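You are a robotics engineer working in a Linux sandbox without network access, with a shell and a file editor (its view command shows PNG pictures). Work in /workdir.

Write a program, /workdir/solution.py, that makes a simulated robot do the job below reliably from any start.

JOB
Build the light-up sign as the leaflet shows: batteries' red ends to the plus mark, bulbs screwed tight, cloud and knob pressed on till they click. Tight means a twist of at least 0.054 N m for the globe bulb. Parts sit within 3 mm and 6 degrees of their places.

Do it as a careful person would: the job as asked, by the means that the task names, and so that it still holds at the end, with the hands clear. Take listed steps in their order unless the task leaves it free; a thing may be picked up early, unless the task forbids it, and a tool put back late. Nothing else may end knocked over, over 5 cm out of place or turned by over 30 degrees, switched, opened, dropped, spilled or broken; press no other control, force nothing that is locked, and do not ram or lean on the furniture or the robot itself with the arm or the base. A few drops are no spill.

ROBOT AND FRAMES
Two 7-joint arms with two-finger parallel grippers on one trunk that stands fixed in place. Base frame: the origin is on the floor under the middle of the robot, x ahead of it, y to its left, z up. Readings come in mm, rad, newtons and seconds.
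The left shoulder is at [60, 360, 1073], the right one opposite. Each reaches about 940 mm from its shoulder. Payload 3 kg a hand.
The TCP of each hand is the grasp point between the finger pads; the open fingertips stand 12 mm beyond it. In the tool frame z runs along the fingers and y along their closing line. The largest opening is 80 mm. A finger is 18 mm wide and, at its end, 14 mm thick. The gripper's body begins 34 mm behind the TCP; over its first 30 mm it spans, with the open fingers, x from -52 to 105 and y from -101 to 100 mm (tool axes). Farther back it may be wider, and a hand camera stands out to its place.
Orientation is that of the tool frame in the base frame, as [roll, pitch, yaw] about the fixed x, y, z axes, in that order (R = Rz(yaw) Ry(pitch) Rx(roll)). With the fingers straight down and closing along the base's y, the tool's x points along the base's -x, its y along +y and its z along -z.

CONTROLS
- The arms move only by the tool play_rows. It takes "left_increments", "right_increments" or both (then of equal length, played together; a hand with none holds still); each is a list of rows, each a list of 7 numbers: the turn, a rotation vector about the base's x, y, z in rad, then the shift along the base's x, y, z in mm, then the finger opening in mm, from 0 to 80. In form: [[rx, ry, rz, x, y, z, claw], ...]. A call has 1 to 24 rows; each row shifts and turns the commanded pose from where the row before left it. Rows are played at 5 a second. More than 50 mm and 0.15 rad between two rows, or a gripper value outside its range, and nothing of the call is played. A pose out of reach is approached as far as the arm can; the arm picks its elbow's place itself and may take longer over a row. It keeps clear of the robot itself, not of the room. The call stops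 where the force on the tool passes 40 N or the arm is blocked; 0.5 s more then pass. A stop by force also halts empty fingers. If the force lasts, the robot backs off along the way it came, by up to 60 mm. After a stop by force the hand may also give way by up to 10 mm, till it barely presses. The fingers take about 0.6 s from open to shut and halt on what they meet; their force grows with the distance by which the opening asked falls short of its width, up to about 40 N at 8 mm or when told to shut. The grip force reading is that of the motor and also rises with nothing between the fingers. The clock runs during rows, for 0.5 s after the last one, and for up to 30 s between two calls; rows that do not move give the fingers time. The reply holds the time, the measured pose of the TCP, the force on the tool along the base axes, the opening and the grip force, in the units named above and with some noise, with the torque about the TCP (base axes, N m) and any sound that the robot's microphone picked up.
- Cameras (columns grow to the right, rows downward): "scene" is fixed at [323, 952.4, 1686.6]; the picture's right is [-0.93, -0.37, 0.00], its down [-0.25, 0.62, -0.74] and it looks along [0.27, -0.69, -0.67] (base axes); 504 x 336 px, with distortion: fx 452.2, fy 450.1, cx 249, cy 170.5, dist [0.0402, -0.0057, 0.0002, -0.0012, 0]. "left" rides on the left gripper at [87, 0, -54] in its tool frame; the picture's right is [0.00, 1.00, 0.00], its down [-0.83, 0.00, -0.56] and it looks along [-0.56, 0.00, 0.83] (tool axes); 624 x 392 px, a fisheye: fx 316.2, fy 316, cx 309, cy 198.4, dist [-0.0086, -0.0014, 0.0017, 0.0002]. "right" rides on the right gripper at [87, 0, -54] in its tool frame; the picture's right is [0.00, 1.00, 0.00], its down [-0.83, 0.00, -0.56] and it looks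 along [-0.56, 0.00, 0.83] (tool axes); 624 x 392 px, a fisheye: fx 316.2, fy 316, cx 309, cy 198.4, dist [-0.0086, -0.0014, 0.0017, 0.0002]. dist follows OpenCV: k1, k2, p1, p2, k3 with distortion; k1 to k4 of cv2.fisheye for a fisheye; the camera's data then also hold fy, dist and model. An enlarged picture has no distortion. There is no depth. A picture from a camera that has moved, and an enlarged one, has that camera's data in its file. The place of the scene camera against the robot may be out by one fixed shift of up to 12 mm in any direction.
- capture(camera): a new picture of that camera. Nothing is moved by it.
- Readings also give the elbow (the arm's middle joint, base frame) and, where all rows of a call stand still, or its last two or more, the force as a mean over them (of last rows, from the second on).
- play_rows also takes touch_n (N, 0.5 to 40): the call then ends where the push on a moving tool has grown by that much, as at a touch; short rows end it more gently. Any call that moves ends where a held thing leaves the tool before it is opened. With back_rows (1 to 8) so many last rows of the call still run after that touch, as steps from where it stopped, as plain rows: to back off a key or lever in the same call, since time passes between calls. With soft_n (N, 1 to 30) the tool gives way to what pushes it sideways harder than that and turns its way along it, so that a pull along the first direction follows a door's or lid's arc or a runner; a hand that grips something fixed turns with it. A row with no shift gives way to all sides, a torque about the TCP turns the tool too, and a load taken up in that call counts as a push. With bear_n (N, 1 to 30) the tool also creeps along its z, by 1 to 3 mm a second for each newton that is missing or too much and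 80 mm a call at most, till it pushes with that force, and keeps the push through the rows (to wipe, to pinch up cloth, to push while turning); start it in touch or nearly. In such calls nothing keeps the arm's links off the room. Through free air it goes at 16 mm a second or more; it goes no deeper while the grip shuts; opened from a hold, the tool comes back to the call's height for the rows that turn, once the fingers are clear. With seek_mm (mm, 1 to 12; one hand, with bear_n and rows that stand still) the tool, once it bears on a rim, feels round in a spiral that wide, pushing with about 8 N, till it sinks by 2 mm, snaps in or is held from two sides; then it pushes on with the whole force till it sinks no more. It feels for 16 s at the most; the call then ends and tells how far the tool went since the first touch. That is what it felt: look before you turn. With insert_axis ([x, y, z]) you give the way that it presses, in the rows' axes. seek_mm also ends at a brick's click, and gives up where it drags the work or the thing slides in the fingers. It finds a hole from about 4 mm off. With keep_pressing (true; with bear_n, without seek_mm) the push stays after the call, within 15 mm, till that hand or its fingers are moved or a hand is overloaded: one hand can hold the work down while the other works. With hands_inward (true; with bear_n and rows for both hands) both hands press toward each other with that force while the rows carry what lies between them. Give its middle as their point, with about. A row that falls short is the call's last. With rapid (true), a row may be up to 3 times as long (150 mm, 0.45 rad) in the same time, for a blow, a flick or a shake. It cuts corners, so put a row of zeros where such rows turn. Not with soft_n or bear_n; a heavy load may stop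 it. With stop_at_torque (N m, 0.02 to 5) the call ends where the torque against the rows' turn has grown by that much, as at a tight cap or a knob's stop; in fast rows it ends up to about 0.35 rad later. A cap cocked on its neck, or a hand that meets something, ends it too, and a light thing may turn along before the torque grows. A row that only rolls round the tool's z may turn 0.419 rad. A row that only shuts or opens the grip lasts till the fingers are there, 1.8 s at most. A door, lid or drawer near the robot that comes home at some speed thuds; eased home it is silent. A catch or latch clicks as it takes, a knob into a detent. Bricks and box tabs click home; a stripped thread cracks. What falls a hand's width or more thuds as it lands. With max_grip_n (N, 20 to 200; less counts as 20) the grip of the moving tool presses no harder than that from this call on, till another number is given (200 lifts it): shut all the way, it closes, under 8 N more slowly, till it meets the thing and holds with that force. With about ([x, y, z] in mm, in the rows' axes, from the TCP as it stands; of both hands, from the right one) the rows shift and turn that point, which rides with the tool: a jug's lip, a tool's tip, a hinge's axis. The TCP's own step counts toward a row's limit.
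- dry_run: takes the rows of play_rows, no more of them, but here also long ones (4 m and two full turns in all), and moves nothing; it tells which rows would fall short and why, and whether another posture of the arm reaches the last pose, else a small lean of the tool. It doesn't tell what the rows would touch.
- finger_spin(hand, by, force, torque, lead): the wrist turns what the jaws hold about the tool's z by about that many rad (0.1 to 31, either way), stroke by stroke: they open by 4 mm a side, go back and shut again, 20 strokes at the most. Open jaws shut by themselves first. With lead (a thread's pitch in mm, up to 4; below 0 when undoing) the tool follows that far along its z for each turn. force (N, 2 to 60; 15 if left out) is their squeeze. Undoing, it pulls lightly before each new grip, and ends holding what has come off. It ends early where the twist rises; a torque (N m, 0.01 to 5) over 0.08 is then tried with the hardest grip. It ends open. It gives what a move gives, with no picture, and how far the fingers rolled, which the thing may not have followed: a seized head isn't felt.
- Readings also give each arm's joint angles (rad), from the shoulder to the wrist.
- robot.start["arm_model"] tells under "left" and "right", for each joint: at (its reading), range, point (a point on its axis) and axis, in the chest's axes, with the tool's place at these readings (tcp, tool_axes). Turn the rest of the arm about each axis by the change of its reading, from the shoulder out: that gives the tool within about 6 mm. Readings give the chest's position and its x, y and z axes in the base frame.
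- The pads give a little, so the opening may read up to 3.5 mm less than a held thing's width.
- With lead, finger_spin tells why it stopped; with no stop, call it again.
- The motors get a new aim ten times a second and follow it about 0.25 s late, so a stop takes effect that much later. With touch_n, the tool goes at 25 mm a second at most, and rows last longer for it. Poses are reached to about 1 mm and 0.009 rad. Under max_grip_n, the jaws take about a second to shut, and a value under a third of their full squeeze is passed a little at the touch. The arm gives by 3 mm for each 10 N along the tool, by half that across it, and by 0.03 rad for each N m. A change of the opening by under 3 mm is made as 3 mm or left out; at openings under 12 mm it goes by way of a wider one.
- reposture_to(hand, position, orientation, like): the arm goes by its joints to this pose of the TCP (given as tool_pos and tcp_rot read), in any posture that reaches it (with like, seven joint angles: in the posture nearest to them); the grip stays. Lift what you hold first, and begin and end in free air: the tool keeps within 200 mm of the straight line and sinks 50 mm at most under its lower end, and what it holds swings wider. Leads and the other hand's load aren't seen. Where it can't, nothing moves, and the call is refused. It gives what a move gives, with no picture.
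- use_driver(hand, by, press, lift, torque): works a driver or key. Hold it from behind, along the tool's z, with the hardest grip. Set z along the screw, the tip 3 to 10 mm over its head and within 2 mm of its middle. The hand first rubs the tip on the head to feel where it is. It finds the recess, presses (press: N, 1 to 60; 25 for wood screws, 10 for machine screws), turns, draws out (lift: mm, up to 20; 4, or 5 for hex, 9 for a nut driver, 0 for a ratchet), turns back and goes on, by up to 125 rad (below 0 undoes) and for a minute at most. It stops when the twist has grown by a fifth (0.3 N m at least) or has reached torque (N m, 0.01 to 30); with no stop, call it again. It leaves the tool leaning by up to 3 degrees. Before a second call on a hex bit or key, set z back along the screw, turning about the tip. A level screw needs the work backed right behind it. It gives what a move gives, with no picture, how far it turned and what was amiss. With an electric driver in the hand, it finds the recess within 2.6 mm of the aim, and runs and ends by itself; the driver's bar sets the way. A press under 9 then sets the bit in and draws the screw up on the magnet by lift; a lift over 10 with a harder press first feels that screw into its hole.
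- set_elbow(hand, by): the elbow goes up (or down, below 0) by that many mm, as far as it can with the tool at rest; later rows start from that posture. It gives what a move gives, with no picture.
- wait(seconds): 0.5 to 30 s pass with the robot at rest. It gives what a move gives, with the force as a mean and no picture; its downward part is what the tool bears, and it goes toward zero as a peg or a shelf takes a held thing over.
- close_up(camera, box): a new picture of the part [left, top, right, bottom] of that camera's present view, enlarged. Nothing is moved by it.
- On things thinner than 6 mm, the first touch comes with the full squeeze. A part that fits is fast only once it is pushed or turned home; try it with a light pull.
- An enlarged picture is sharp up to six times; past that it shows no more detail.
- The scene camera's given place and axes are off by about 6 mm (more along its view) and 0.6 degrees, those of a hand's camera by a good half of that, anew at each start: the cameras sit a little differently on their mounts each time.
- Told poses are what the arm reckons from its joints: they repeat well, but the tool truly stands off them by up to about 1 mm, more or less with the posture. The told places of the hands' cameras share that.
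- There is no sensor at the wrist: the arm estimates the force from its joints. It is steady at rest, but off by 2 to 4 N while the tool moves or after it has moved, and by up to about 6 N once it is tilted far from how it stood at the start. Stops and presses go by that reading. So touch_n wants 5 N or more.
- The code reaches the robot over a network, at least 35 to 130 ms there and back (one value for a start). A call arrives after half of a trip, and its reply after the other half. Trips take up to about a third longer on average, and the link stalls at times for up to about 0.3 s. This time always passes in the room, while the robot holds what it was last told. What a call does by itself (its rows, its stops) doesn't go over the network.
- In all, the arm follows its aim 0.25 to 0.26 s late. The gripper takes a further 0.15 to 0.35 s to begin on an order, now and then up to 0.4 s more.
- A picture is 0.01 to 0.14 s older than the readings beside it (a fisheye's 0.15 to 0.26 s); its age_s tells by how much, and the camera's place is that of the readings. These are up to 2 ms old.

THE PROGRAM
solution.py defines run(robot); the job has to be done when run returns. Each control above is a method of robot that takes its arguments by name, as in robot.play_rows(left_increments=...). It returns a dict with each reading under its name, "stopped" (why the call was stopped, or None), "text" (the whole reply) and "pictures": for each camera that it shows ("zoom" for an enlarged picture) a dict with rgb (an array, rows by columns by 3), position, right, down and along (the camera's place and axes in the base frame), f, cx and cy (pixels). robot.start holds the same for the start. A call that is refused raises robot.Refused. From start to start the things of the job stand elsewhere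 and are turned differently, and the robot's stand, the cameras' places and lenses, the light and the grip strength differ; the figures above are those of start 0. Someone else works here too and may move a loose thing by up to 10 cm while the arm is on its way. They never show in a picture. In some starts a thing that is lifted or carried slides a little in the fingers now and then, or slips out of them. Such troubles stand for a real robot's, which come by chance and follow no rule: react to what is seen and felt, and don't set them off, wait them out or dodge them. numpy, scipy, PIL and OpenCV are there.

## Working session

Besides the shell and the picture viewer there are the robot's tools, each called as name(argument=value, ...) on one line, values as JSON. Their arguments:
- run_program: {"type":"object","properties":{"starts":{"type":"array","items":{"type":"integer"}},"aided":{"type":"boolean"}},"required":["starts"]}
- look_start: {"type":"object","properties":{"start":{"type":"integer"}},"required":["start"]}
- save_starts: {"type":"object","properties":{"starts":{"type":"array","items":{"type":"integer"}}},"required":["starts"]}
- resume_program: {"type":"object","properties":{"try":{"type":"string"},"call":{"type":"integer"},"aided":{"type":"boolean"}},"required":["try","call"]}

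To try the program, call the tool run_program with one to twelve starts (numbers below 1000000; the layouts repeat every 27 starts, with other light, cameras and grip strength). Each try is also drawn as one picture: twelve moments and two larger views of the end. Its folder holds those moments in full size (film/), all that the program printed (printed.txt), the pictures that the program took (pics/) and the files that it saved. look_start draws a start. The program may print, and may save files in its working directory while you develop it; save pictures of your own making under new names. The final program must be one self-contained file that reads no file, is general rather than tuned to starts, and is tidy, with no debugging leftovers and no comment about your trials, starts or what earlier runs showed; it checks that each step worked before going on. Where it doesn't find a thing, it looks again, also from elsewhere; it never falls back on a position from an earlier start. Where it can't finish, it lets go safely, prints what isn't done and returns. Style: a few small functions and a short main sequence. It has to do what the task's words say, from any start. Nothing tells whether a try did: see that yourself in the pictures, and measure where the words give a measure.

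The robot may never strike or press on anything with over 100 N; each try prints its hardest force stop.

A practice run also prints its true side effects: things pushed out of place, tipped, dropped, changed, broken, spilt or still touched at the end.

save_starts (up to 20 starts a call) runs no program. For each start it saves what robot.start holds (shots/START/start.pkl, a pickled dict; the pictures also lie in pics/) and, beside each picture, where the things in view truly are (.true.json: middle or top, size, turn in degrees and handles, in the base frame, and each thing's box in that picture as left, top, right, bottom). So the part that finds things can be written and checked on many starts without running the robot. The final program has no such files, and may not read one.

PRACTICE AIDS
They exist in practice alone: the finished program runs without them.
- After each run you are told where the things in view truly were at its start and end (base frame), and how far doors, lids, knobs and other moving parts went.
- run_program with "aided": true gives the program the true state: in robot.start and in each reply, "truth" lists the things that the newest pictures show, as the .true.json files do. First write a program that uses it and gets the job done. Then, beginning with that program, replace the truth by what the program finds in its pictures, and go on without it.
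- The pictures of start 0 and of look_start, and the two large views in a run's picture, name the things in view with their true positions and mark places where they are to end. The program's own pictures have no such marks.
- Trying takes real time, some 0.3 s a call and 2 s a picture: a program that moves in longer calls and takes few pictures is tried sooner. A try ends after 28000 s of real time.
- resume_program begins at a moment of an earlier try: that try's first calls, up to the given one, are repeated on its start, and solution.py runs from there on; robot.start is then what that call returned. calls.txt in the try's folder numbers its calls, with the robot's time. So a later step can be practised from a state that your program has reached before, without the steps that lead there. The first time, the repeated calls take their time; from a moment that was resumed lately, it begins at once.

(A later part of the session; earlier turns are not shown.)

```bash
cd /workdir && ls && cat build.sh show.sh brief.sh && wc -l src/* && cat src/a_head.py src/b_shapes.py
```

```text
brief.sh
build.sh
cal6.pkl
cal7.pkl
dv.py
e1.py
e2.py
e3.py
e_lib.py
ev.py
fb.py
geo.py
lib0.py
lib1.py
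mk.sh
mont.py
off.py
pics
runs
shots
show.sh
solution.py
src
start0
t1.py
t2.py
t3.py
t4.py
t5.py
t6.py
t7.py
t8.py
t9.py
tools.py
cd /workdir; cat src/a_head.py src/b_shapes.py src/c_vision.py src/d_arm.py src/e_bench.py src/f_steps.py > solution.py
if [ "$1" != final ]; then cat src/z_debug.py $1 >> solution.py; fi
python3 -c "import solution"
# show.sh RUN START [width] ; brief.sh hides routine lines
grep -v -E '^(left_|right_|chest|time)' runs/$1_start$2/printed.txt | sed 's/_run_code>//' | cut -c1-${3:-260}
sh show.sh $1 $2 ${3:-230} | grep -v -E '_calibrate |sight_board|choose_grasp|check_hold kept|_sight |_hold |_offset_at_seat |   rating'
   86 src/a_head.py
  186 src/b_shapes.py
  131 src/c_vision.py
  105 src/d_arm.py
  237 src/e_bench.py
  181 src/f_steps.py
   18 src/x_dev.py
   68 src/z_debug.py
 1012 total
"""Builds the light-up sign: batteries, cloud, moon, star, bulbs, knob.

The left arm finds the parts with its own camera and fits them. The board and the bulb
holder are slid within its reach where needed, and slid back at the end.
Lengths are in mm and angles in degrees. A pose is a 4 x 4 matrix in the base frame.
"""
from collections import namedtuple
from dataclasses import dataclass
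from itertools import product

import cv2
import numpy as np
from scipy.ndimage import map_coordinates
from scipy.optimize import least_squares
from scipy.spatial.transform import Rotation


class Trouble(Exception):
    """A step did not work out."""


# ---------------------------------------------------------------- poses

def shift(x=0.0, y=0.0, z=0.0):
    pose = np.eye(4)
    pose[:3, 3] = x, y, z
    return pose


def turn(x=0.0, y=0.0, z=0.0):
    pose = np.eye(4)
    pose[:3, :3] = Rotation.from_rotvec([x, y, z], degrees=True).as_matrix()
    return pose


def flat(x, y, z, yaw=0.0):
    return shift(x, y, z) @ turn(z=yaw)


def above(pose, height):
    return shift(z=height) @ pose


def place_of(pose):
    return pose[:3, 3]


def apply(pose, points):
    return np.asarray(points, float) @ pose[:3, :3].T + pose[:3, 3]


def inverse(pose):
    return np.linalg.inv(pose)


def wrap(angle):
    return (angle + 180) % 360 - 180


def yaw_of(pose):
    return np.degrees(np.arctan2(pose[1, 0] - pose[0, 1], pose[0, 0] + pose[1, 1]))


def tilt_of(pose):
    return np.degrees(np.arccos(np.clip(pose[2, 2], -1, 1)))


def rotvec_of(pose):
    return Rotation.from_matrix(pose[:3, :3]).as_rotvec(degrees=True)


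def gap(a, b):
    return np.linalg.norm(place_of(a) - place_of(b))


def twist(a, b):
    return np.linalg.norm(rotvec_of(inverse(a) @ b))


def nudge(pose, by, axes=np.eye(3)):
    """The pose shifted by by[:3] and turned about its own origin by by[3:], both along axes."""
    moved = turn(*axes @ by[3:]) @ pose
    moved[:3, 3] = place_of(pose) + axes @ by[:3]
    return moved


# ---------------------------------------------------------------- shapes of the kit
# A shape maps the eye's place to outline points, their directions (the thing lies to the
# left as the eye sees it) and the tint in which the thing stands out there. Glass may look
# lighter or darker than what lies behind it.

TINTS = np.array([[1 / 3, 1 / 3, 1 / 3], [0.5, 0.5, -1], [1, -0.7, -0.3], [-0.8, 1, -0.2], [0, 0, 1]])
LIGHT, YELLOW, RED, GREEN, GLASS = range(5)


def arc(x, y, radius, start=0, end=360):
    angles = np.radians(np.linspace(start, end, 2 + int(abs(end - start) / 8)))
    return np.c_[x + radius * np.cos(angles), y + radius * np.sin(angles)]


def oblong(x, y, length, width):
    return [x, y] + np.array([[-1, -1], [1, -1], [1, 1], [-1, 1]]) * [length / 2, width / 2]


def trace(corners, spacing):
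    """Evenly spaced points round a closed line, with their directions."""
    loop = np.vstack([corners, corners[:1]])
    sides = np.diff(loop, axis=0)
    lengths = np.linalg.norm(sides, axis=1)
    ends = np.cumsum(lengths)
    marks = np.arange(spacing / 2, ends[-1], spacing)
    side = np.searchsorted(ends, marks)
    along = sides[side] / lengths[side, None]
    return loop[side + 1] - along * (ends[side] - marks)[:, None], along


def plate(corners, top, tint, bottom=None, spacing=2.0):
    """The edge of a level face; with bottom, the silhouette of the whole plate."""
    points, along = trace(np.asarray(corners, float), spacing)
    outward = np.c_[along[:, 1], -along[:, 0]]

    def shape(eye):
        facing = np.sum((eye[:2] - points) * outward, axis=1) > 0
        height = np.where(facing, top if bottom is None else bottom, top)
        return np.c_[points, height], np.c_[along, 0 * height], np.full(len(points), tint)
    return shape


def solid(cloud, tint, spacing=1.5):
    """The silhouette of a convex body."""
    def shape(eye):
        ahead = cloud.mean(0) - eye
        across = np.cross(ahead, [0.3, 0.2, 0.1])
        rays = cloud - eye
        seen = np.c_[rays @ across, rays @ np.cross(across, ahead) / np.linalg.norm(ahead)]
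        hull = cv2.convexHull(np.float32(1e3 * seen / (rays @ ahead)[:, None]), returnPoints=False)
        points, along = trace(cloud[hull[:, 0]], spacing)
        return points, along, np.full(len(points), tint)
    return shape


def lathe(*profile):
    """Points on a round body about z, from (radius, z) pairs."""
    return np.vstack([np.insert(arc(0, 0, radius), 2, z, axis=1) for radius, z in profile])


def join(*shapes):
    return lambda eye: tuple(np.concatenate(column) for column in zip(*(s(eye) for s in shapes)))


def pentagram(*radii):
    angles = np.radians(90 + np.arange(5 * len(radii)) * 72 / len(radii))
    return np.c_[np.cos(angles), np.sin(angles)] * np.tile(radii, 5)[:, None]


def part_of(shape, keep):
    """Those points of a shape for which keep(points, eye) holds."""
    def kept(eye):
        outline = shape(eye)
        return tuple(column[keep(outline[0], eye)] for column in outline)
    return kept


def moved(shape, pose):
    def there(eye):
        points, along, tints = shape(apply(inverse(pose), eye))
        return apply(pose, points), along @ pose[:3, :3].T, tints
    return there


def block(x, y, length, width, bottom, top):
    return np.vstack([np.insert(oblong(x, y, length, width), 2, z, axis=1) for z in (bottom, top)])


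def band(eye):
    """The line on a battery where its red end begins."""
    ring = arc(0, 0, CELL_RADIUS)[:-1]
    ring = ring[np.sum((eye[1:] - ring) * ring, axis=1) > 0.4 * CELL_RADIUS * np.linalg.norm(eye[1:])]
    along = np.c_[0 * ring[:, 0], -ring[:, 1], ring[:, 0]] / CELL_RADIUS
    return np.insert(ring, 0, CELL_BAND, axis=1), along, np.full(len(ring), RED)


def globe(eye):
    """The silhouette of a bulb's glass."""
    distance = np.linalg.norm(eye)
    across = np.cross(eye, [0.3, 0.2, 0.1])
    axes = np.array([across, np.cross(eye, across) / distance]) / np.linalg.norm(across)
    rim = arc(0, 0, GLOBE * np.sqrt(1 - (GLOBE / distance) ** 2))[:-1]
    points = eye * (GLOBE / distance) ** 2 + rim @ axes
    return points, np.c_[-rim[:, 1], rim[:, 0]] @ axes / GLOBE, np.full(len(points), GLASS)


def beside_globe(points, eye):
    return np.linalg.norm(np.cross(points, eye), axis=1) > (GLOBE + 0.5) * np.linalg.norm(points - eye, axis=1)


@dataclass(eq=False)
class Part:
    name: str
    shape: object
    outline: np.ndarray     # seen from above
    period: float = 360     # the turn after which it looks the same
    height: float = 0       # of its origin over the table
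    berth: float = 8        # the room to leave round it


GLOBE, CELL_RADIUS, CELL_BAND = 12.5, 5.1, 7.7
CELL_BODY = lathe((CELL_RADIUS, -22.1), (CELL_RADIUS, 20.6))[:, [2, 0, 1]]
CLOUD_LINE = np.vstack([arc(26, -12.5, 14, -90, 78), arc(12.3, 8.3, 18, -23, 154),
                        arc(-17.5, 10.3, 15, 22, 218), arc(-26, -12.5, 14, 103, 270)])
MOON_LINE = np.vstack([arc(0, 0, 26, 56, 304), arc(17.5, 0, 21.3, 259, 101)])
STAR_LINE = pentagram(78, 40)

BOARD = Part('board', plate(oblong(0, 0, 284, 164)[::-1], 17.4, LIGHT, spacing=4), oblong(0, 0, 300, 180), 180)
HOLDER = Part('bulb holder', solid(block(0, 0, 36, 260, 0, 19), YELLOW, 4), oblong(0, 0, 36, 260), 180)
REST = Part('battery rest', solid(block(0, 0, 39.6, 71.6, 0.3, 5), YELLOW, 3), oblong(0, 0, 40, 72), 180)
CELL = Part('battery', join(part_of(solid(CELL_BODY, GREEN), lambda points, eye: points[:, 0] < CELL_BAND),
                            part_of(solid(CELL_BODY, RED), lambda points, eye: points[:, 0] > CELL_BAND), band),
            oblong(0, 0, 44, 11), height=10.4, berth=36)
CLOUD = Part('cloud', plate(CLOUD_LINE, 14, LIGHT), CLOUD_LINE, berth=26)
MOON = Part('moon', plate(MOON_LINE, 10.5, YELLOW, 0, 1.5), MOON_LINE, berth=24)
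STAR = Part('star', join(plate(STAR_LINE, 8, RED, 0, 3),
                         *(plate(arc(x, y, 7.8)[::-1], 8, RED, 0, 3) for x, y in pentagram(50))), STAR_LINE, 72)
KNOB = Part('knob', solid(lathe((11.9, 0), (11.9, 15.5), (11, 17)), YELLOW), arc(0, 0, 12), 1, berth=22)
BULB = Part('bulb', join(globe, part_of(solid(lathe((7, -9.5), (7, -15)), GLASS, 1), beside_globe),
                         part_of(solid(lathe((4.7, -15), (4.7, -23.6), (2.9, -26)), GLASS, 1),
                                 lambda points, eye: beside_globe(points, eye) & (points[:, 2] < -20))),
            arc(0, 0, GLOBE), 1, 34)
HOLES = [shift(0, y, BULB.height) for y in range(-110, 111, 55)]

# The board's origin lies on the table under its middle, with x towards the plus mark.
FACE = 14
SOCKETS = pentagram(50) + [-60, -6]
RINGS = [join(plate(arc(x, y, 7), 30, LIGHT, spacing=1.5), plate(arc(x, y, 5)[::-1], 30, LIGHT, spacing=1.5))
         for x, y in SOCKETS]
BOX = join(part_of(solid(block(88, -50, 52, 48.5, FACE, 35), LIGHT, 2), lambda points, eye: abs(points[:, 0] - 88) > 12),
           *(plate(oblong(130, -50, *size), 14.6, RED, spacing=2) for size in ((15, 3.8), (3.8, 15))))
PEGS = join(*(solid(lathe((2.5, FACE), (2.5, 21.5), (1.5, 22.5)) + [52.4, y, 0], YELLOW, 1) for y in (42.6, 61.4)))
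NUT = plate([113, 52] + 8.08 * np.array([[np.cos(a), np.sin(a)] for a in np.radians(np.arange(30, 360, 60))]),
            17, LIGHT, spacing=1)


def grasps(point, yaws, leans=(0,), depth=0):
    """Poses of the hand on a part; it touches point depth mm beyond its TCP."""
    return [flat(*point, yaw) @ turn(y=lean) @ shift(z=depth) for lean in leans for yaw in yaws]


@dataclass(eq=False)
class Step:
    part: Part
    seat: np.ndarray        # the part's place on the board
    marks: tuple            # the shapes on the board that it covers there
    grasps: list
    width: float            # between the fingers
    rest: float             # how far over its seat it lies before it is pressed or screwed home
    entry: float            # how far it slides in before that
    top: float = None       # the height on the part at which it is pressed till it clicks


ROUND = range(0, 360, 15)
STEPS = [
    *(Step(CELL, shift(88, y, 22.8), (), grasps((0, 0, 0), (0, 180), depth=9.5), 10.5, 5.5, 12, 5.2)
      for y in (-37.75, -62.25)),
    Step(CLOUD, shift(88, -50, 30.3), (BOX,), grasps((-3.5, -0.9, 17), (0, 180)), 51, 0.9, 3.8, 14),
    Step(MOON, shift(66.1, 52, FACE), (PEGS,), grasps((-13.9, 0, 7.5), (-90, 90), (0, 12, 20, 25), 9.5), 24, 0, 8.5),
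    Step(STAR, shift(-60, -6, FACE), (), grasps((0, 0, 22.5), range(18, 360, 36)), 26, 0, 16),
    *(Step(BULB, shift(*SOCKETS[k], 45.2), (RINGS[k],), grasps((0, 0, 0), ROUND, (0, 10, 20), 4), 25, 4.3, 6.3)
      for k in (0, 1, 4, 2, 3)),
    Step(KNOB, shift(113, 52, 17.3), (NUT,), grasps((0, 0, 18), ROUND), 24, 1.2, 10, 17),
]
```

```bash
cd /workdir && cat src/c_vision.py src/d_arm.py
```

```text
# ---------------------------------------------------------------- seeing

class View:
    """A picture with its camera; mount corrects the camera's told pose."""

    def __init__(self, picture, mount):
        self.picture = picture
        self.told = shift(*picture['position'])
        self.told[:3, :3] = Rotation.from_matrix(np.c_[picture['right'], picture['down'], picture['along']]).as_matrix()
        self.remount(mount)
        levels = cv2.GaussianBlur(np.float32(picture['rgb']), (0, 0), 0.8)
        self.tints = np.moveaxis(np.log(levels + 25) @ np.float32(TINTS.T), 2, 0).copy()
        self.tints[LIGHT] = levels.mean(axis=2) / 128

    def remount(self, mount):
        self.camera = nudge(self.told, mount, self.told[:3, :3])
        self.eye = place_of(self.camera)

    def project(self, points):
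        return project(self.picture, self.camera, points)

    def shows(self, pixels):
        return np.all((pixels > 4) & (pixels < np.array(self.tints.shape[:0:-1]) - 5), axis=-1)


def project(lens, camera, points):
    local = (points - place_of(camera)) @ camera[:3, :3]
    if lens.get('model') == 'fisheye':
        radius = np.hypot(local[..., 0], local[..., 1]) + 1e-9
        angle = np.arctan2(radius, local[..., 2])
        scale = angle * np.polyval([*lens['dist'][::-1], 1], angle ** 2) / radius
    else:
        scale = 1 / np.maximum(local[..., 2], 1)
    return local[..., :2] * scale[..., None] * [lens['f'], lens.get('fy', lens['f'])] + [lens['cx'], lens['cy']]


def outline_in(view, shape, pose):
    return shape(apply(inverse(pose), view.eye))


def search(view, shape, centre, reach, cell, yaws, skip=()):
    """The best match (score, pose) of a level shape within reach of centre, but not at the points in skip."""
    points, _, tints = shape(view.eye - centre)
    inner, margin = int(reach / cell), int((np.linalg.norm(points, axis=1).max() + 25) / cell)
    grid = cell * np.arange(-inner - margin, inner + margin + 1)
    pixels = view.project(centre + np.stack([*np.meshgrid(grid, grid), np.zeros((len(grid),) * 2)], axis=-1))
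    pixels, inside = np.float32(pixels), view.shows(pixels)
    slopes = {}
    for tint in np.unique(tints):
        level = cv2.remap(view.tints[tint], pixels, None, cv2.INTER_LINEAR, borderMode=cv2.BORDER_REPLICATE)
        slope = np.array(np.gradient(cv2.GaussianBlur(level, (0, 0), 1.0))[::-1])
        slopes[tint] = slope * inside / (np.hypot(*slope) + np.float32(0.035))

    def onto_grid(points):
        rays = points - view.eye
        return (view.eye + rays * (centre[2] - view.eye[2]) / rays[..., 2:] - centre)[..., :2]

    offsets = np.stack(np.meshgrid(grid[margin:-margin], grid[margin:-margin]), axis=-1)
    allowed = np.ones(offsets.shape[:2])
    for point in skip:
        allowed[np.linalg.norm(offsets - onto_grid(point), axis=-1) < 18] = 0
    best = -1, None
    for yaw in yaws:
        pose = flat(*centre, yaw)
        points, along, tints = outline_in(view, shape, pose)
        ends = onto_grid(apply(pose, [points, points + 0.1 * along]))
        along = (ends[1] - ends[0]) / (np.linalg.norm(ends[1] - ends[0], axis=1, keepdims=True) + 1e-9)
        columns, rows = np.clip(np.rint(ends[0] / cell).astype(int) + margin, 0, 2 * margin).T
        score = 0
        for tint, slope in slopes.items():
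            for image, inward in zip(slope, (-along[:, 1], along[:, 0])):
                kernel = np.zeros((2 * margin + 1,) * 2, np.float32)
                np.add.at(kernel, (rows, columns), inward * (tints == tint) / len(tints))
                score = score + allowed * cv2.matchTemplate(image, kernel, cv2.TM_CCORR)
        if score.max() > best[0]:
            best = score.max(), shift(*offsets.reshape(-1, 2)[score.argmax()]) @ pose
    return best


Edges = namedtuple('Edges', 'points pixels inward scale expected')


def find_edges(view, shape, pose, reach):
    """The picture's edges within reach of the outline that the shape has at this pose."""
    points, along, tints = outline_in(view, shape, pose)
    world = apply(pose, points)
    pixels = view.project(world)
    ahead = view.project(apply(pose, points + 0.1 * along)) - pixels
    inward = np.c_[ahead[:, 1], -ahead[:, 0]] / (np.linalg.norm(ahead, axis=1, keepdims=True) + 1e-9)
    scale = np.linalg.norm(view.project(world + view.camera[:3, 0]) - pixels, axis=1)
    width = max(reach * np.median(scale), 1.5) + 1.5
    steps = np.arange(-width, width + 0.1, 0.5)
    probes = pixels[:, None] + inward[:, None] * steps[:, None]
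    layers = np.broadcast_to(tints[:, None], probes.shape[:2])
    slope = np.gradient(map_coordinates(view.tints, [layers, probes[..., 1], probes[..., 0]], order=1), 0.5, axis=1)
    slope[tints == GLASS] = np.abs(slope[tints == GLASS])
    peak = (slope * (1 - 0.5 * (steps / width) ** 2)).argmax(axis=1)
    height = slope[np.arange(len(peak)), peak]
    weight = np.maximum(slope - 0.5 * height[:, None], 0) * (np.abs(steps - steps[peak, None]) < 2.6)
    offset = weight @ steps / (weight.sum(axis=1) + 1e-9)
    seen = view.shows(pixels) & view.shows(probes[:, 0]) & view.shows(probes[:, -1])
    found = seen & (height > 0.015) & (peak > 0) & (peak < len(steps) - 1)
    return Edges(points[found], (pixels + inward * offset[:, None])[found], inward[found], scale[found], seen.sum())


def misses(view, edges, pose):
    """How far, in mm, the found edges lie from the outline at this pose."""
    return np.sum((view.project(apply(pose, edges.points)) - edges.pixels) * edges.inward, axis=1) / edges.scale


def fit(view, shape, pose, slack, reach=3.0, axes=np.eye(3)):
    """Refines a pose on the picture's edges; slack is how far each of its six numbers may be off.

    Gives the pose and the share of the outline that agrees with it.
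    """
    slack, start, change = np.array(slack, float), pose, np.zeros(6)
    for width in (reach, reach, reach / 2, reach / 4, 0.5, 0.4):
        edges = find_edges(view, shape, pose, width)
        if len(edges.points) < 12:
            return pose, 0.0
        spread = max(width / 4, 0.5 / np.median(edges.scale))

        def errors(x):
            off = misses(view, edges, nudge(start, x * slack, axes)) / spread
            return np.r_[np.sign(off) * np.sqrt(np.log1p(off ** 2) / 4), x]
        change = least_squares(errors, change, max_nfev=12).x
        pose = nudge(start, change * slack, axes)
    edges = find_edges(view, shape, pose, 0.8)
    return pose, np.sum(np.abs(misses(view, edges, pose)) < 0.3 + 1.6 / edges.scale) / max(edges.expected, 1)


# ---------------------------------------------------------------- moving
# A hand's pose is that of its TCP, with z up the wrist and x pointing away from its camera.

SHOULDERS = {'left': np.array([60, 360, 1073]), 'right': np.array([60, -360, 1073])}
STRETCH = 708       # how far the wrist may be from the shoulder
ROLL = 155          # how far the wrist rolls from the middle of its range with ease
DOWN = turn(y=180)
STILL = [0] * 6


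class Arm:
    """One arm with its gripper and its camera."""

    def __init__(self, robot, side):
        self.robot, self.side, self.shoulder = robot, side, SHOULDERS[side]
        self.clicks = 0
        self.note(robot.start)
        self.claw = 80
        self.mount = np.zeros(6)
        self.lens = robot.start['pictures'][side]
        self.camera = inverse(self.pose) @ View(self.lens, self.mount).told

    def note(self, reply):
        self.reply = reply
        self.pose = shift(*reply[self.side + '_tool_pos'])
        self.pose[:3, :3] = Rotation.from_euler('xyz', reply[self.side + '_tcp_rot']).as_matrix() @ DOWN[:3, :3]
        self.opening = reply[self.side + '_opening']
        self.clicks += any(line.startswith('heard') and ('snap' in line or 'click' in line)
                           for line in reply['text'].splitlines())

    def call(self, control, **arguments):
        try:
            self.note(getattr(self.robot, control)(**arguments))
        except self.robot.Refused as refusal:
            raise Trouble(refusal)

    def play(self, rows, **options):
        """Plays rows of turns and shifts, until one of them is stopped."""
        for first in range(0, len(rows), 24):
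            batch = [[*map(float, row), float(self.claw)] for row in rows[first:first + 24]]
            self.call('play_rows', **{self.side + '_increments': batch}, **options)
            if self.reply['stopped']:
                return

    def bearing(self, hand):
        way = place_of(hand) - self.shoulder
        return np.degrees(np.arctan2(way[1], way[0]))

    def roll(self, hand):
        return wrap(yaw_of(hand) - self.bearing(hand) + 45)

    def shortfall(self, hand):
        """How far a pose of the hand lies beyond easy reach."""
        way = apply(hand, [0, 0, 207]) - self.shoulder
        along = way @ hand[:3, 2]
        return max(np.hypot(np.sqrt(way @ way - along ** 2) - 88, along) - STRETCH, 0)

    def strain(self, hand):
        roll = abs(self.roll(hand))
        return 5 * self.shortfall(hand) + 0.3 * max(roll - ROLL, 0) + 0.01 * roll + 0.1 * tilt_of(hand)

    def move(self, goal, step=40, **options):
        """Goes straight to a pose, rolling the wrist the way that its range allows."""
        spin = self.roll(goal) + self.bearing(goal) - self.roll(self.pose) - self.bearing(self.pose)
        if twist(self.pose, goal) < 15:
            spin = wrap(spin)
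        tilt = rotvec_of(turn(z=-spin) @ goal @ inverse(self.pose))
        way = place_of(goal) - place_of(self.pose)
        count = int(max(np.linalg.norm(way) / step, (abs(spin) + np.linalg.norm(tilt)) / min(step / 2, 8))) + 1
        turns = [turn(z=spin * k / count) @ turn(*tilt * k / count) for k in range(count + 1)]
        self.play([[*np.radians(rotvec_of(b @ a.T)), *way / count] for a, b in zip(turns, turns[1:])], **options)

    def feel(self, goal, step=5, force=7):
        """Moves until it touches something twice over; tells how far it stayed off the goal."""
        for attempt in range(4):
            start = self.pose
            self.move(goal, step, touch_n=force)
            if gap(self.pose, goal) < 1.5 or (attempt and gap(self.pose, start) < 1.5):
                break
        return gap(self.pose, goal)

    def centre(self, goal):
        """Takes out what is left sideways between the hand and the goal."""
        for _ in range(5):
            way = place_of(goal)[:2] - place_of(self.pose)[:2]
            if np.linalg.norm(way) < 0.35:
                return
            self.play([[0, 0, 0, *np.clip(0.7 * way, -3, 3), 0]])

    def grip(self, opening):
        self.claw = min(opening, 80)
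        self.play([STILL] * 2)

    def look(self, point=None, size=None):
        """The whole picture, or the part that shows size mm round a point, enlarged."""
        if point is None:
            return View(self.robot.capture(camera=self.side)['pictures'][self.side], self.mount)
        camera = self.pose @ self.camera
        half = max(0.5 * size * self.lens['f'] / np.linalg.norm(point - place_of(camera)), 35)
        corner = np.array(self.lens['rgb'].shape[1::-1]) - 1
        middle = np.clip(project(self.lens, camera, point), 20, corner - 20)
        box = np.r_[np.maximum(middle - half, 0), np.minimum(middle + half, corner)]
        return View(self.robot.close_up(camera=self.side, box=[int(b) for b in box])['pictures']['zoom'], self.mount)
```

```bash
cd /workdir && cat src/e_bench.py
```

```text
# ---------------------------------------------------------------- finding things

LOOKOUTS = [flat(570, 130, 1050), flat(570, -60, 980), flat(620, 330, 980), flat(690, 130, 980, -90)]
PARKS = {'left': flat(450, 480, 1060), 'right': flat(450, -480, 1060)}
TILES = list(product((620, 820), (-120, 80, 280, 480)))
HOVER = 105         # the height over the table at which a hand travels
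LEVEL = [3, 3, 0, 0, 0, 4]
SURE = 0.38         # the rating from which a match counts


class Bench:
    """The arms, the table and what is known of the things on it."""

    def __init__(self, robot):
        self.arm, self.helper = Arm(robot, 'left'), Arm(robot, 'right')
        self.table = 740.0      # a first guess; calibrate measures it
        self.poses = {}         # where each loose thing was last seen
        self.slid = {BOARD: np.eye(4), HOLDER: np.eye(4)}
        self.holes = list(HOLES)
        self.placed, self.done = [], []

    def over(self, hand, extra=0):
        return above(hand, self.table + HOVER + extra - hand[2, 3])

    def marks(self):
        """What shows of the board, with the bulbs that are fast in it."""
        return join(BOARD.shape, *(mark for step in STEPS if step not in self.placed for mark in step.marks),
                    *(moved(globe, step.seat) for step in self.done if step.part is BULB))

    def loose(self):
        """The things that should lie on the table, the bulbs aside."""
        left = {step.part for step in STEPS if step not in self.placed}
        return [BOARD, HOLDER, REST] + [part for part in (STAR, CLOUD, MOON, KNOB, CELL) if part in left]


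def travel(bench, arm, goal):
    """Takes a hand up into the free air, and there to the goal."""
    if arm.pose[2, 3] < bench.table + HOVER - 10:
        arm.move(bench.over(arm.pose), 15)
    for _ in range(2):
        arm.move(goal)
        arm.play([STILL])
        if gap(arm.pose, goal) < 4 and twist(arm.pose, goal) < 3:
            return
    raise Trouble('the hand does not get there')


def alike(pose, other, part):
    """Of the poses at which the part looks the same, the one nearest to the other."""
    return pose @ turn(z=part.period * round(wrap(yaw_of(other) - yaw_of(pose)) / part.period))


def match(view, part, centre, reach, cell, skip=()):
    """The part's best pose near centre, after a rating of it from 0 to 1."""
    yaws = np.arange(0, part.period, np.degrees(2 * cell / np.abs(part.outline).max()))
    score, pose = search(view, part.shape, centre, reach, cell, yaws, skip)
    pose, share = fit(view, part.shape, pose, LEVEL, 1.5 * cell)
    return share * score, pose


def spot(bench, view, part):
    """Where a wide view shows the part, or None."""
    cell = np.clip(np.abs(part.outline).max() / 12, 2, 4)
    skip = [place_of(bench.poses[BOARD] @ step.seat) for step in bench.placed if part is not BOARD]
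    if part is KNOB and MOON in bench.poses:
        skip.append(place_of(bench.poses[MOON]))
    last, height = bench.poses.get(part), bench.table + part.height
    if last is not None:
        rating, pose = match(view, part, place_of(last), 25, cell, skip)
        if rating > 1.2 * SURE:
            return alike(pose, last, part)
    rating, pose = max((match(view, part, np.r_[tile, height], 105, cell, skip) for tile in TILES), key=lambda m: m[0])
    if rating > SURE:
        return pose if last is None else alike(pose, last, part)


def survey(bench, *wanted):
    """Notes where the loose things lie now; looks from elsewhere too until the wanted ones are seen."""
    missing = bench.loose()
    bench.arm.claw = 80
    for lookout in LOOKOUTS:
        travel(bench, bench.arm, lookout)
        view = bench.arm.look()
        for part in list(missing):
            pose = spot(bench, view, part)
            if pose is not None:
                if part is BOARD and BOARD not in bench.poses:
                    pose = max(pose, pose @ turn(z=180), key=lambda p: fit(view, bench.marks(), p, LEVEL)[1])
                bench.poses[part] = pose
                missing.remove(part)
        if not set(wanted) & set(missing):
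            return
    raise Trouble('no %s in sight' % ' and no '.join(part.name for part in wanted if part in missing))


def sight(arm, part, guess):
    """The exact pose of a part that lies under the hand, about as guessed."""
    view = arm.look(place_of(guess), 2 * np.abs(part.outline).max() + 50)
    rating, pose = match(view, part, place_of(guess), 24, np.clip(np.abs(part.outline).max() / 40, 1.2, 3))
    if rating < SURE:
        raise Trouble('the %s is not where it was' % part.name)
    return alike(pose, guess, part)


def sight_board(bench, view):
    """Notes the exact pose of the board from a close view of a piece of it."""
    board, marks = bench.poses[BOARD], bench.marks()
    for reach in (3, 25):
        pose = search(view, marks, place_of(board), reach, 1.5, yaw_of(board) + np.linspace(-reach, reach, 7) / 6)[1]
        pose, share = fit(view, marks, pose, LEVEL)
        if share > 0.35:
            bench.poses[BOARD] = pose
            return pose
    raise Trouble('the board is not where it was')


def calibrate(bench):
    """Finds how the camera sits on the hand, and the table's height, from five views of the sockets."""
    arm, board, marks = bench.arm, bench.poses[BOARD], join(BOARD.shape, *RINGS)
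    middle = apply(board, [*SOCKETS.mean(axis=0), 30])
    sightings = []
    for yaw, lean in ((0, 0), (0, -20), (-90, 0), (-180, 20), (-180, 0)):
        travel(bench, arm, flat(*middle + [-35, 0, 110], yaw) @ turn(y=lean))
        view = arm.look(middle, 150)
        pose = search(view, marks, place_of(board), 20, 1.5, [yaw_of(board)])[1]
        pose, share = fit(view, marks, pose, [3, 3, 8, 0, 0, 2])
        if share < 0.7:
            raise Trouble('the sockets are not in sight')
        sightings.append((view, find_edges(view, marks, pose, 0.5)))

    def board_at(x):
        return nudge(board, np.r_[x[6:9], 0, 0, x[9]])

    def errors(x):
        for view, _ in sightings:
            view.remount(x[:6])
        return np.concatenate([misses(view, edges, board_at(x)) for view, edges in sightings])

    best = least_squares(errors, np.zeros(10), loss='soft_l1', f_scale=0.2)
    if np.percentile(np.abs(best.fun), 90) > 0.7:
        raise Trouble('the views of the sockets do not agree')
    arm.mount, bench.poses = best.x[:6], {BOARD: board_at(best.x)}
    bench.table = bench.poses[BOARD][2, 3]


# ---------------------------------------------------------------- bringing things within reach

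HANDLES = {BOARD: (grasps((20, -86, FACE + 13.2), (0, 180)), 8), HOLDER: (grasps((0, 0, 19), (-90, 90)), 36)}


def edge_points(bench, leave_out):
    """Points round the things on the table, and the room to leave by each."""
    parts = [part for part in bench.loose() if part in bench.poses and part not in leave_out]
    lines = [apply(bench.poses[part], np.insert(trace(part.outline, 5)[0], 2, 0, axis=1)) for part in parts]
    return np.vstack(lines), np.repeat([part.berth for part in parts], [len(line) for line in lines])


def clearance(points, pose, half):
    """How far the points lie, seen from above, outside an oblong with these half sides."""
    beyond = np.abs(apply(inverse(flat(*place_of(pose), yaw_of(pose))), points)[:, :2]) - half
    return np.linalg.norm(np.maximum(beyond, 0), axis=1) + np.minimum(beyond.max(axis=1), 0)


def best_stand(bench, part, cost, changes):
    """Of the changes (x, y, turn) by which the part slides without meeting anything, the cheapest one's pose."""
    start, half = bench.poses[part], part.outline.max(axis=0)
    points, berths = edge_points(bench, [part])
    room = np.minimum(berths, clearance(points, start, half) - 1)

    def stand(change, share=1.0):
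        return nudge(start, share * np.array([change[0], change[1], 0, 0, 0, change[2]]))

    for change in sorted(changes, key=lambda c: cost(stand(c)) + 0.02 * np.hypot(c[0], c[1]) + 0.1 * abs(c[2])):
        if all(np.all(clearance(points, stand(change, share), half) > room) for share in np.linspace(1, 0.1, 10)):
            return stand(change)
    return start


def slide(bench, part, cost, changes):
    """Slides the board by its rim, or the bulb holder, over the table to where the cost is least."""
    arm, (handles, width) = bench.helper if part is HOLDER else bench.arm, HANDLES[part]
    survey(bench, *bench.loose())
    start = bench.poses[part]
    handle = min(handles, key=lambda handle: arm.strain(start @ handle))
    goal = best_stand(bench, part, lambda pose: cost(pose) + 5 * arm.shortfall(pose @ handle), changes)
    if gap(start, goal) + twist(start, goal) < 4:
        return
    if part is HOLDER:
        travel(bench, bench.arm, PARKS['left'])
    try:
        arm.claw = 1.2 * width + 10
        travel(bench, arm, bench.over(start @ handle))
        seen = sight_board(bench, arm.look(place_of(start @ handle), 200)) if part is BOARD else start
        if gap(seen, start) > 12 or arm.feel(seen @ handle) > 2:
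            raise Trouble('the %s is not where it was' % part.name)
        arm.grip(0)
        if abs(arm.opening - width + 1) > 3.5:
            raise Trouble('the %s is not in the fingers' % part.name)
        before = arm.pose
        arm.feel(goal @ inverse(start) @ before, force=14)
        bench.slid[part] = arm.pose @ inverse(before) @ bench.slid[part]
        slid = arm.pose @ inverse(before) @ start
        bench.poses[part] = flat(*place_of(slid)[:2], bench.table, yaw_of(slid))
    finally:
        arm.grip(1.2 * width + 10)
        travel(bench, arm, PARKS['right'] if part is HOLDER else bench.over(arm.pose))
    survey(bench, part)


def bring_seats(bench, steps):
    """Slides the board so that an upright hand gets to these seats, or as near as may be."""
    def cost(board):
        return max(bench.arm.shortfall(above(board @ step.seat, 8)) for step in steps)
    if cost(bench.poses[BOARD]) > 0:
        slide(bench, BOARD, cost, product(range(-90, 11, 6), range(-20, 221, 10), (-10, -5, 0, 5)))


def bring_bulbs(bench):
    """Slides the holder so that an upright hand gets to its bulbs, or as near as may be."""
    def cost(holder):
        overhang = max(bench.poses[REST][0, 3] + 25 - holder[0, 3], 0)
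        return max(bench.arm.shortfall(holder @ hole) for hole in bench.holes) + 10 * overhang
    if min(bench.arm.shortfall(bench.poses[HOLDER] @ hole) for hole in bench.holes) > 0:
        slide(bench, HOLDER, cost, product(range(-200, 41, 10), range(0, 121, 10), range(-10, 61, 10)))


def slide_back(bench, part):
    """Undoes the slides of the board or the holder."""
    survey(bench, part)
    home, now = inverse(bench.slid[part]) @ bench.poses[part], bench.poses[part]
    way, angle = place_of(home) - place_of(now), wrap(yaw_of(home) - yaw_of(now))
    changes = product(way[0] + np.arange(-32, 9, 4), way[1] + np.arange(-8, 33, 4), [angle])
    slide(bench, part, lambda pose: gap(pose, home), changes)
    if gap(bench.poses[part], home) > 40:
        raise Trouble('the %s is not back in its place' % part.name)
```

```bash
cd /workdir && cat src/f_steps.py src/z_debug.py off.py
```

```text
# ---------------------------------------------------------------- fitting the parts

FINGER = 16
SLACK = 6           # the room between each open finger and the part


def choose_grasp(bench, step, pose):
    """The grasp that suits both where the part lies and its seat, and the seat as turned for that grasp."""
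    arm, board = bench.arm, bench.poses[BOARD]
    points = edge_points(bench, [step.part, REST] if step.part is CELL else [step.part, HOLDER])[0]
    spins = range(0, 360, 30) if step.part.period == 1 else [0]
    if 1 < step.part.period < 360:
        spins = [yaw_of(inverse(board @ step.seat) @ alike(board @ step.seat, pose, step.part))]
    seats = [step.seat @ turn(z=spin) for spin in spins]

    def cost(grasp, seat):
        room = clearance(points, pose @ grasp, [9, step.width / 2 + SLACK + FINGER]).min()
        return arm.strain(pose @ grasp) + arm.strain(board @ seat @ grasp) + 2 * max(5 - room, 0)
    return min(product(step.grasps, seats), key=lambda pair: cost(*pair))


def look_at_hold(arm, part, hold):
    return arm.look(place_of(arm.pose @ hold), 2.6 * np.abs(part.outline).max() + 30)


def pick(bench, step, pose):
    """Takes the part up; gives its pose in the hand and its seat."""
    arm, part = bench.arm, step.part
    grasp, seat = choose_grasp(bench, step, pose)
    arm.claw = step.width + 2 * SLACK
    travel(bench, arm, bench.over(pose @ grasp))
    pose = sight(arm, part, pose)
    if arm.feel(pose @ grasp) > 2.5:
        raise Trouble('the fingers do not get down by the %s' % part.name)
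    arm.grip(0)
    hold = inverse(arm.pose) @ pose
    seen, share = fit(look_at_hold(arm, part, hold), part.shape, pose, [2, 2, 0, 0, 0, 3 * (part.period > 1)])
    if abs(arm.opening - step.width + 1) > 3.5 or share < 0.4:
        raise Trouble('the %s is not well in the fingers' % part.name)
    return inverse(arm.pose) @ seen, seat


def check_hold(arm, step, hold):
    """The part's pose in the hand as it is now."""
    if arm.opening < step.width / 2:
        raise Trouble('the %s slipped out of the fingers' % step.part.name)
    view, pose = look_at_hold(arm, step.part, hold), arm.pose @ hold
    slack = [3, 1, 3, 2, 6, 3 * (step.part.period > 1)]
    seen, share = fit(view, step.part.shape, pose, slack, 4, arm.pose[:3, :3])
    if share < 0.4:
        raise Trouble('the %s has turned in the fingers' % step.part.name)
    # One picture tells the distance only roughly: within that doubt, a part has slid straight down.
    seen, ray = inverse(arm.pose) @ seen, place_of(hold) - place_of(arm.camera)
    return shift(*ray / ray[0] * np.clip(hold[0, 3] - seen[0, 3], -2, 2)) @ seen


def insert(bench, step, hold, seat):
    """Lowers the held part into its seat and lets go of it."""
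    arm = bench.arm
    for _ in range(3):
        travel(bench, arm, bench.over(bench.poses[BOARD] @ seat @ inverse(hold), 20))
        hold = check_hold(arm, step, hold)
        board = sight_board(bench, arm.look(place_of(bench.poses[BOARD] @ seat), 150))
        goal = above(board @ seat, step.rest) @ inverse(hold)
        arm.feel(above(goal, step.entry + 3))
        arm.centre(goal)
        if arm.feel(goal, 1) > step.entry / 2:
            arm.play([STILL] * 3, bear_n=8, seek_mm=3, insert_axis=[0, 0, -1])
        if arm.pose[2, 3] - goal[2, 3] < step.entry / 2:
            arm.grip(step.width + 5)
            return
    raise Trouble('the %s does not go into its place' % step.part.name)


def offset_at_seat(bench, step, height):
    """How far the part lies, as seen from above, from being height mm over its seat."""
    arm, part = bench.arm, step.part
    travel(bench, arm, bench.over(arm.pose, 10))
    view = arm.look(place_of(bench.poses[BOARD] @ step.seat), max(130, 2.4 * np.abs(part.outline).max()))
    goal = above(sight_board(bench, view) @ step.seat, height)
    pose, share = fit(view, part.shape, goal, [3, 3, 0, 0, 0, 4 * (part.period > 1)], 4)
    return gap(pose, goal) + twist(pose, goal) / 4 if share > 0.45 else np.inf


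def upright(bench, step, height):
    """An upright pose of the hand over the part's seat, along the board."""
    seat = above(bench.poses[BOARD] @ step.seat, height)
    return min(seat, seat @ turn(z=180), key=bench.arm.strain)


def press(bench, step, clicks):
    """Presses the part with the shut fingertips, harder and harder, till it clicks."""
    arm, top = bench.arm, upright(bench, step, step.top + 12.5)
    arm.claw = 0
    travel(bench, arm, bench.over(top))
    arm.feel(above(top, step.rest + 3))
    if arm.pose[2, 3] > top[2, 3] + step.rest + 5:
        raise Trouble('the %s stands too high' % step.part.name)
    for force in (12, 18, 24, 30, 30):
        if arm.clicks == clicks:
            arm.play([STILL] * 8, bear_n=force, soft_n=3)
    if arm.clicks == clicks:
        arm.feel(above(arm.pose, -8), 1, 12)
    if arm.clicks == clicks:
        raise Trouble('the %s does not click' % step.part.name)


def screw(bench, step):
    """Turns a bulb that stands in its socket until it is tight."""
    arm, seat = bench.arm, place_of(bench.poses[BOARD] @ step.seat)
    grasp = flat(*seat + [0, 0, step.rest + 3], arm.bearing(shift(*seat)) + 20)
    arm.claw = step.width + 10
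    travel(bench, arm, bench.over(grasp))
    if arm.feel(grasp) > 2.5:
        raise Trouble('the fingers do not get down by the bulb')
    arm.centre(grasp)
    for torque in (0.07, 0.13):
        arm.call('finger_spin', hand=arm.side, by=25, force=15, torque=torque, lead=2)
        arm.claw = arm.opening
    if 'twist' not in arm.reply['text'] or offset_at_seat(bench, step, 0) > 1.3:
        raise Trouble('the bulb is not tight')


def find(bench, step):
    """Gets the part and its seat within reach; gives the part's pose."""
    part = step.part
    survey(bench, BOARD, HOLDER if part is BULB else part)
    later = STEPS[STEPS.index(step):]
    bring_seats(bench, later if part is BULB else [s for s in later if s.part is part])
    if part is not BULB:
        return bench.poses[part]
    bring_bulbs(bench)
    bench.holes.sort(key=lambda hole: (bench.poses[HOLDER] @ hole)[0, 3])
    return bench.poses[HOLDER] @ bench.holes[0]


def fit_part(bench, step):
    clicks = bench.arm.clicks
    if step not in bench.placed:
        hold, seat = pick(bench, step, find(bench, step))
        if step.part is BULB:
            bench.holes.pop(0)
        insert(bench, step, hold, seat)
        bench.placed.append(step)
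        if offset_at_seat(bench, step, step.rest) > 2.2:
            bench.placed.remove(step)
            raise Trouble('the %s does not sit in its place' % step.part.name)
    if step.top:
        press(bench, step, clicks)
    if step.part is BULB:
        screw(bench, step)
    bench.done.append(step)


def prepare(bench):
    travel(bench, bench.helper, PARKS['right'])
    survey(bench, BOARD)
    calibrate(bench)


def persist(bench, action, *arguments):
    """Tries an action a few times; tells whether it worked."""
    for _ in range(3):
        try:
            action(bench, *arguments)
            return True
        except Trouble as trouble:
            print('trouble:', trouble)
    return False


def run(robot):
    bench = Bench(robot)
    persist(bench, prepare)
    for step in STEPS:
        if not persist(bench, fit_part, step):
            print('not done:', step.part.name)
            break
    for part in (HOLDER, BOARD):
        persist(bench, slide_back, part)
    travel(bench, bench.arm, PARKS['left'])


# ---- dev logging
import pickle, sys, time, traceback
np.set_printoptions(precision=2, suppress=True, linewidth=200)
def pp(p): return '(%.1f %.1f %.1f | %.1f %.1f %.1f)'%(*place_of(p), *rotvec_of(turn(z=-yaw_of(p))@p)[:2], yaw_of(p))
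def extra(rep):
    t=' / '.join(l[:300] for l in rep['text'].split('\n') if not l.startswith(('left_', 'right_', 'chest', 'time', 'left joints', 'right joints','stops so far')))
    return t.replace("the force on the tool changed by as much as was asked; the commanded pose now lies on the row's line, as far along as the tool got",'TOUCH')
def caller():
    names=[f.name for f in traceback.extract_stack()[:-2] if not f.name.startswith('<') and f.name not in ('persist','run','w','play','call','note')]
    return '>'.join(names[-3:])
NOW=[0]; COUNT=[0]; LAST=[None,None]
_note=Arm.note
def note(self,reply):
    _note(self,reply); NOW[0]=reply['time']; e=extra(reply)
    if e and reply['time']>0: print('   %.1f %s %s F%s op %.1f: %s'%(reply['time'],caller(),pp(self.pose),np.array(reply[self.side+'_force']),self.opening,e))
Arm.note=note
def flush():
    if LAST[0] is not None: cv2.imwrite(LAST[1][0]+'.jpg',LAST[1][1],[1,88])
_look=Arm.look
def look(self,*a):
    flush(); v=_look(self,*a); COUNT[0]+=1
    v.name='%03d_%s'%(COUNT[0],caller().split('>')[-1] if 'look_at' not in caller() else 'hold'); v.hand=self.pose
    LAST[:]=v,(v.name,v.picture['rgb'][:,:,::-1].copy())
    pic=dict(v.picture); pic['rgb']=cv2.imencode('.png',pic['rgb'])[1]
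    pickle.dump(dict(pic=pic,mount=self.mount,hand=self.pose),open(v.name+'.pkl','wb'))
    return v
Arm.look=look
_fit=fit
def fit(view,shape,pose,*a):
    p,q=_fit(view,shape,pose,*a); c=caller()
    if 'spot' not in c or q>0.6:
        if view is LAST[0]:
            for u in view.project(apply(p,outline_in(view,shape,p)[0])):
                if abs(u).max()<2000: cv2.circle(LAST[1][1],(int(u[0]*16),int(u[1]*16)),10 if 'spot' not in c else 4,(255,0,255),-1,cv2.LINE_AA,4)
    if 'spot' not in c and 'survey' not in c:
        A=flat(*place_of(pose),yaw_of(view.hand))
        print('  ',view.name,c,'%.2f'%q,pp(p),'d',pp(inverse(A)@p@inverse(pose)@A))
    return p,q
def wrapf(name,show):
    f=globals()[name]
    def w(*a,**k):
        t=time.process_time(); r=f(*a,**k); print('%.1f %s'%(NOW[0],name),show(r,*a),'[%.1fs]'%(time.process_time()-t)); return r
    globals()[name]=w
wrapf('survey',lambda r,b,*a:' '.join('%s(%.0f %.0f %.0f)'%(k.name.split()[-1],*place_of(p)[:2],yaw_of(p)) for k,p in b.poses.items() if k in b.loose()))
wrapf('calibrate',lambda r,b:(b.arm.mount,b.table))
wrapf('best_stand',lambda r,b,p,c,*a:'%s %s -> %s cost %.1f'%(p.name,pp(b.poses[p]),pp(r),c(r)))
wrapf('choose_grasp',lambda r,b,s,p:'%s %s roll %.0f short %.0f'%(s.part.name,pp(p@r[0]),b.arm.roll(p@r[0]),b.arm.shortfall(p@r[0]))+' seat %s short %.0f'%(pp(b.poses[BOARD]@r[1]@r[0]),b.arm.shortfall(b.poses[BOARD]@r[1]@r[0])))
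wrapf('pick',lambda r,b,s,p:'%s hold %s op %.1f'%(s.part.name,pp(r[0]),b.arm.opening))
wrapf('check_hold',lambda r,a,s,h:('kept ' if gap(r,h)<1.5 and twist(r,h)<3 else 'SLID ')+pp(shift(*place_of(r)-place_of(h))@turn(*rotvec_of(r@inverse(h)))))
wrapf('insert',lambda r,b,s,h,seat:'%s at %s'%(s.part.name,pp(inverse(b.poses[BOARD]@seat)@b.arm.pose@h)))
wrapf('offset_at_seat',lambda r,*a:'%.2f'%r)
wrapf('press',lambda r,b,s,c:'z %.1f F %s'%(b.arm.pose[2,3]-b.table-s.seat[2,3]-s.top,b.arm.reply['left_force']))
_match=match
def match(view,part,centre,reach,*a):
    r=_match(view,part,centre,reach,*a)
    if 'spot' not in caller(): print('   rating %s %.2f'%(part.name,r[0]))
    else: RATE[part]=max(RATE.get(part,0),r[0])
    return r
RATE={}
_survey=survey
def survey(b,*a):
    RATE.clear(); _survey(b,*a); print('   ratings',' '.join('%s %.2f'%(k.name.split()[-1],v) for k,v in RATE.items()))
_run=run
def run(robot):
    try: _run(robot)
    finally: flush()
"""offline helpers: loads solution without the debug tail"""
import pickle, glob, numpy as np, cv2, sys, types
src=''.join(open('/workdir/src/'+f).read() for f in sorted(__import__('os').listdir('/workdir/src')) if f[0] in 'abcdefgh' and f.endswith('.py'))
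S=types.ModuleType('S'); sys.modules['S']=S; exec(compile(src,'S','exec'),S.__dict__)
from S import *
np.set_printoptions(precision=2, suppress=True, linewidth=200)
def pp(p): return '(%.1f %.1f %.1f | %.1f %.1f %.1f)'%(*place_of(p), *rotvec_of(turn(z=-yaw_of(p))@p)[:2], yaw_of(p))
def load(run,n):
    f=glob.glob('/workdir/runs/%s*/%03d_*.pkl'%(run,n))[0]
    return loadf(f)
def loadf(f):
    d=pickle.load(open(f,'rb')); d['pic']['rgb']=cv2.imdecode(d['pic']['rgb'],1)
    v=View(d['pic'],d['mount']); v.hand=d['hand']; v.name=f; return v
def draw(v,items,out=None,scale=1):
    im=cv2.resize(v.picture['rgb'][:,:,::-1],None,fx=scale,fy=scale,interpolation=cv2.INTER_CUBIC)
    for shape,pose in items:
        for u in v.project(apply(pose,outline_in(v,shape,pose)[0])):
            u=(u+.5)*scale-.5
            if abs(u).max()<4000: cv2.circle(im,(int(u[0]*16),int(u[1]*16)),12,(255,0,255),-1,cv2.LINE_AA,4)
    if out: cv2.imwrite(out,im)
    return im
```

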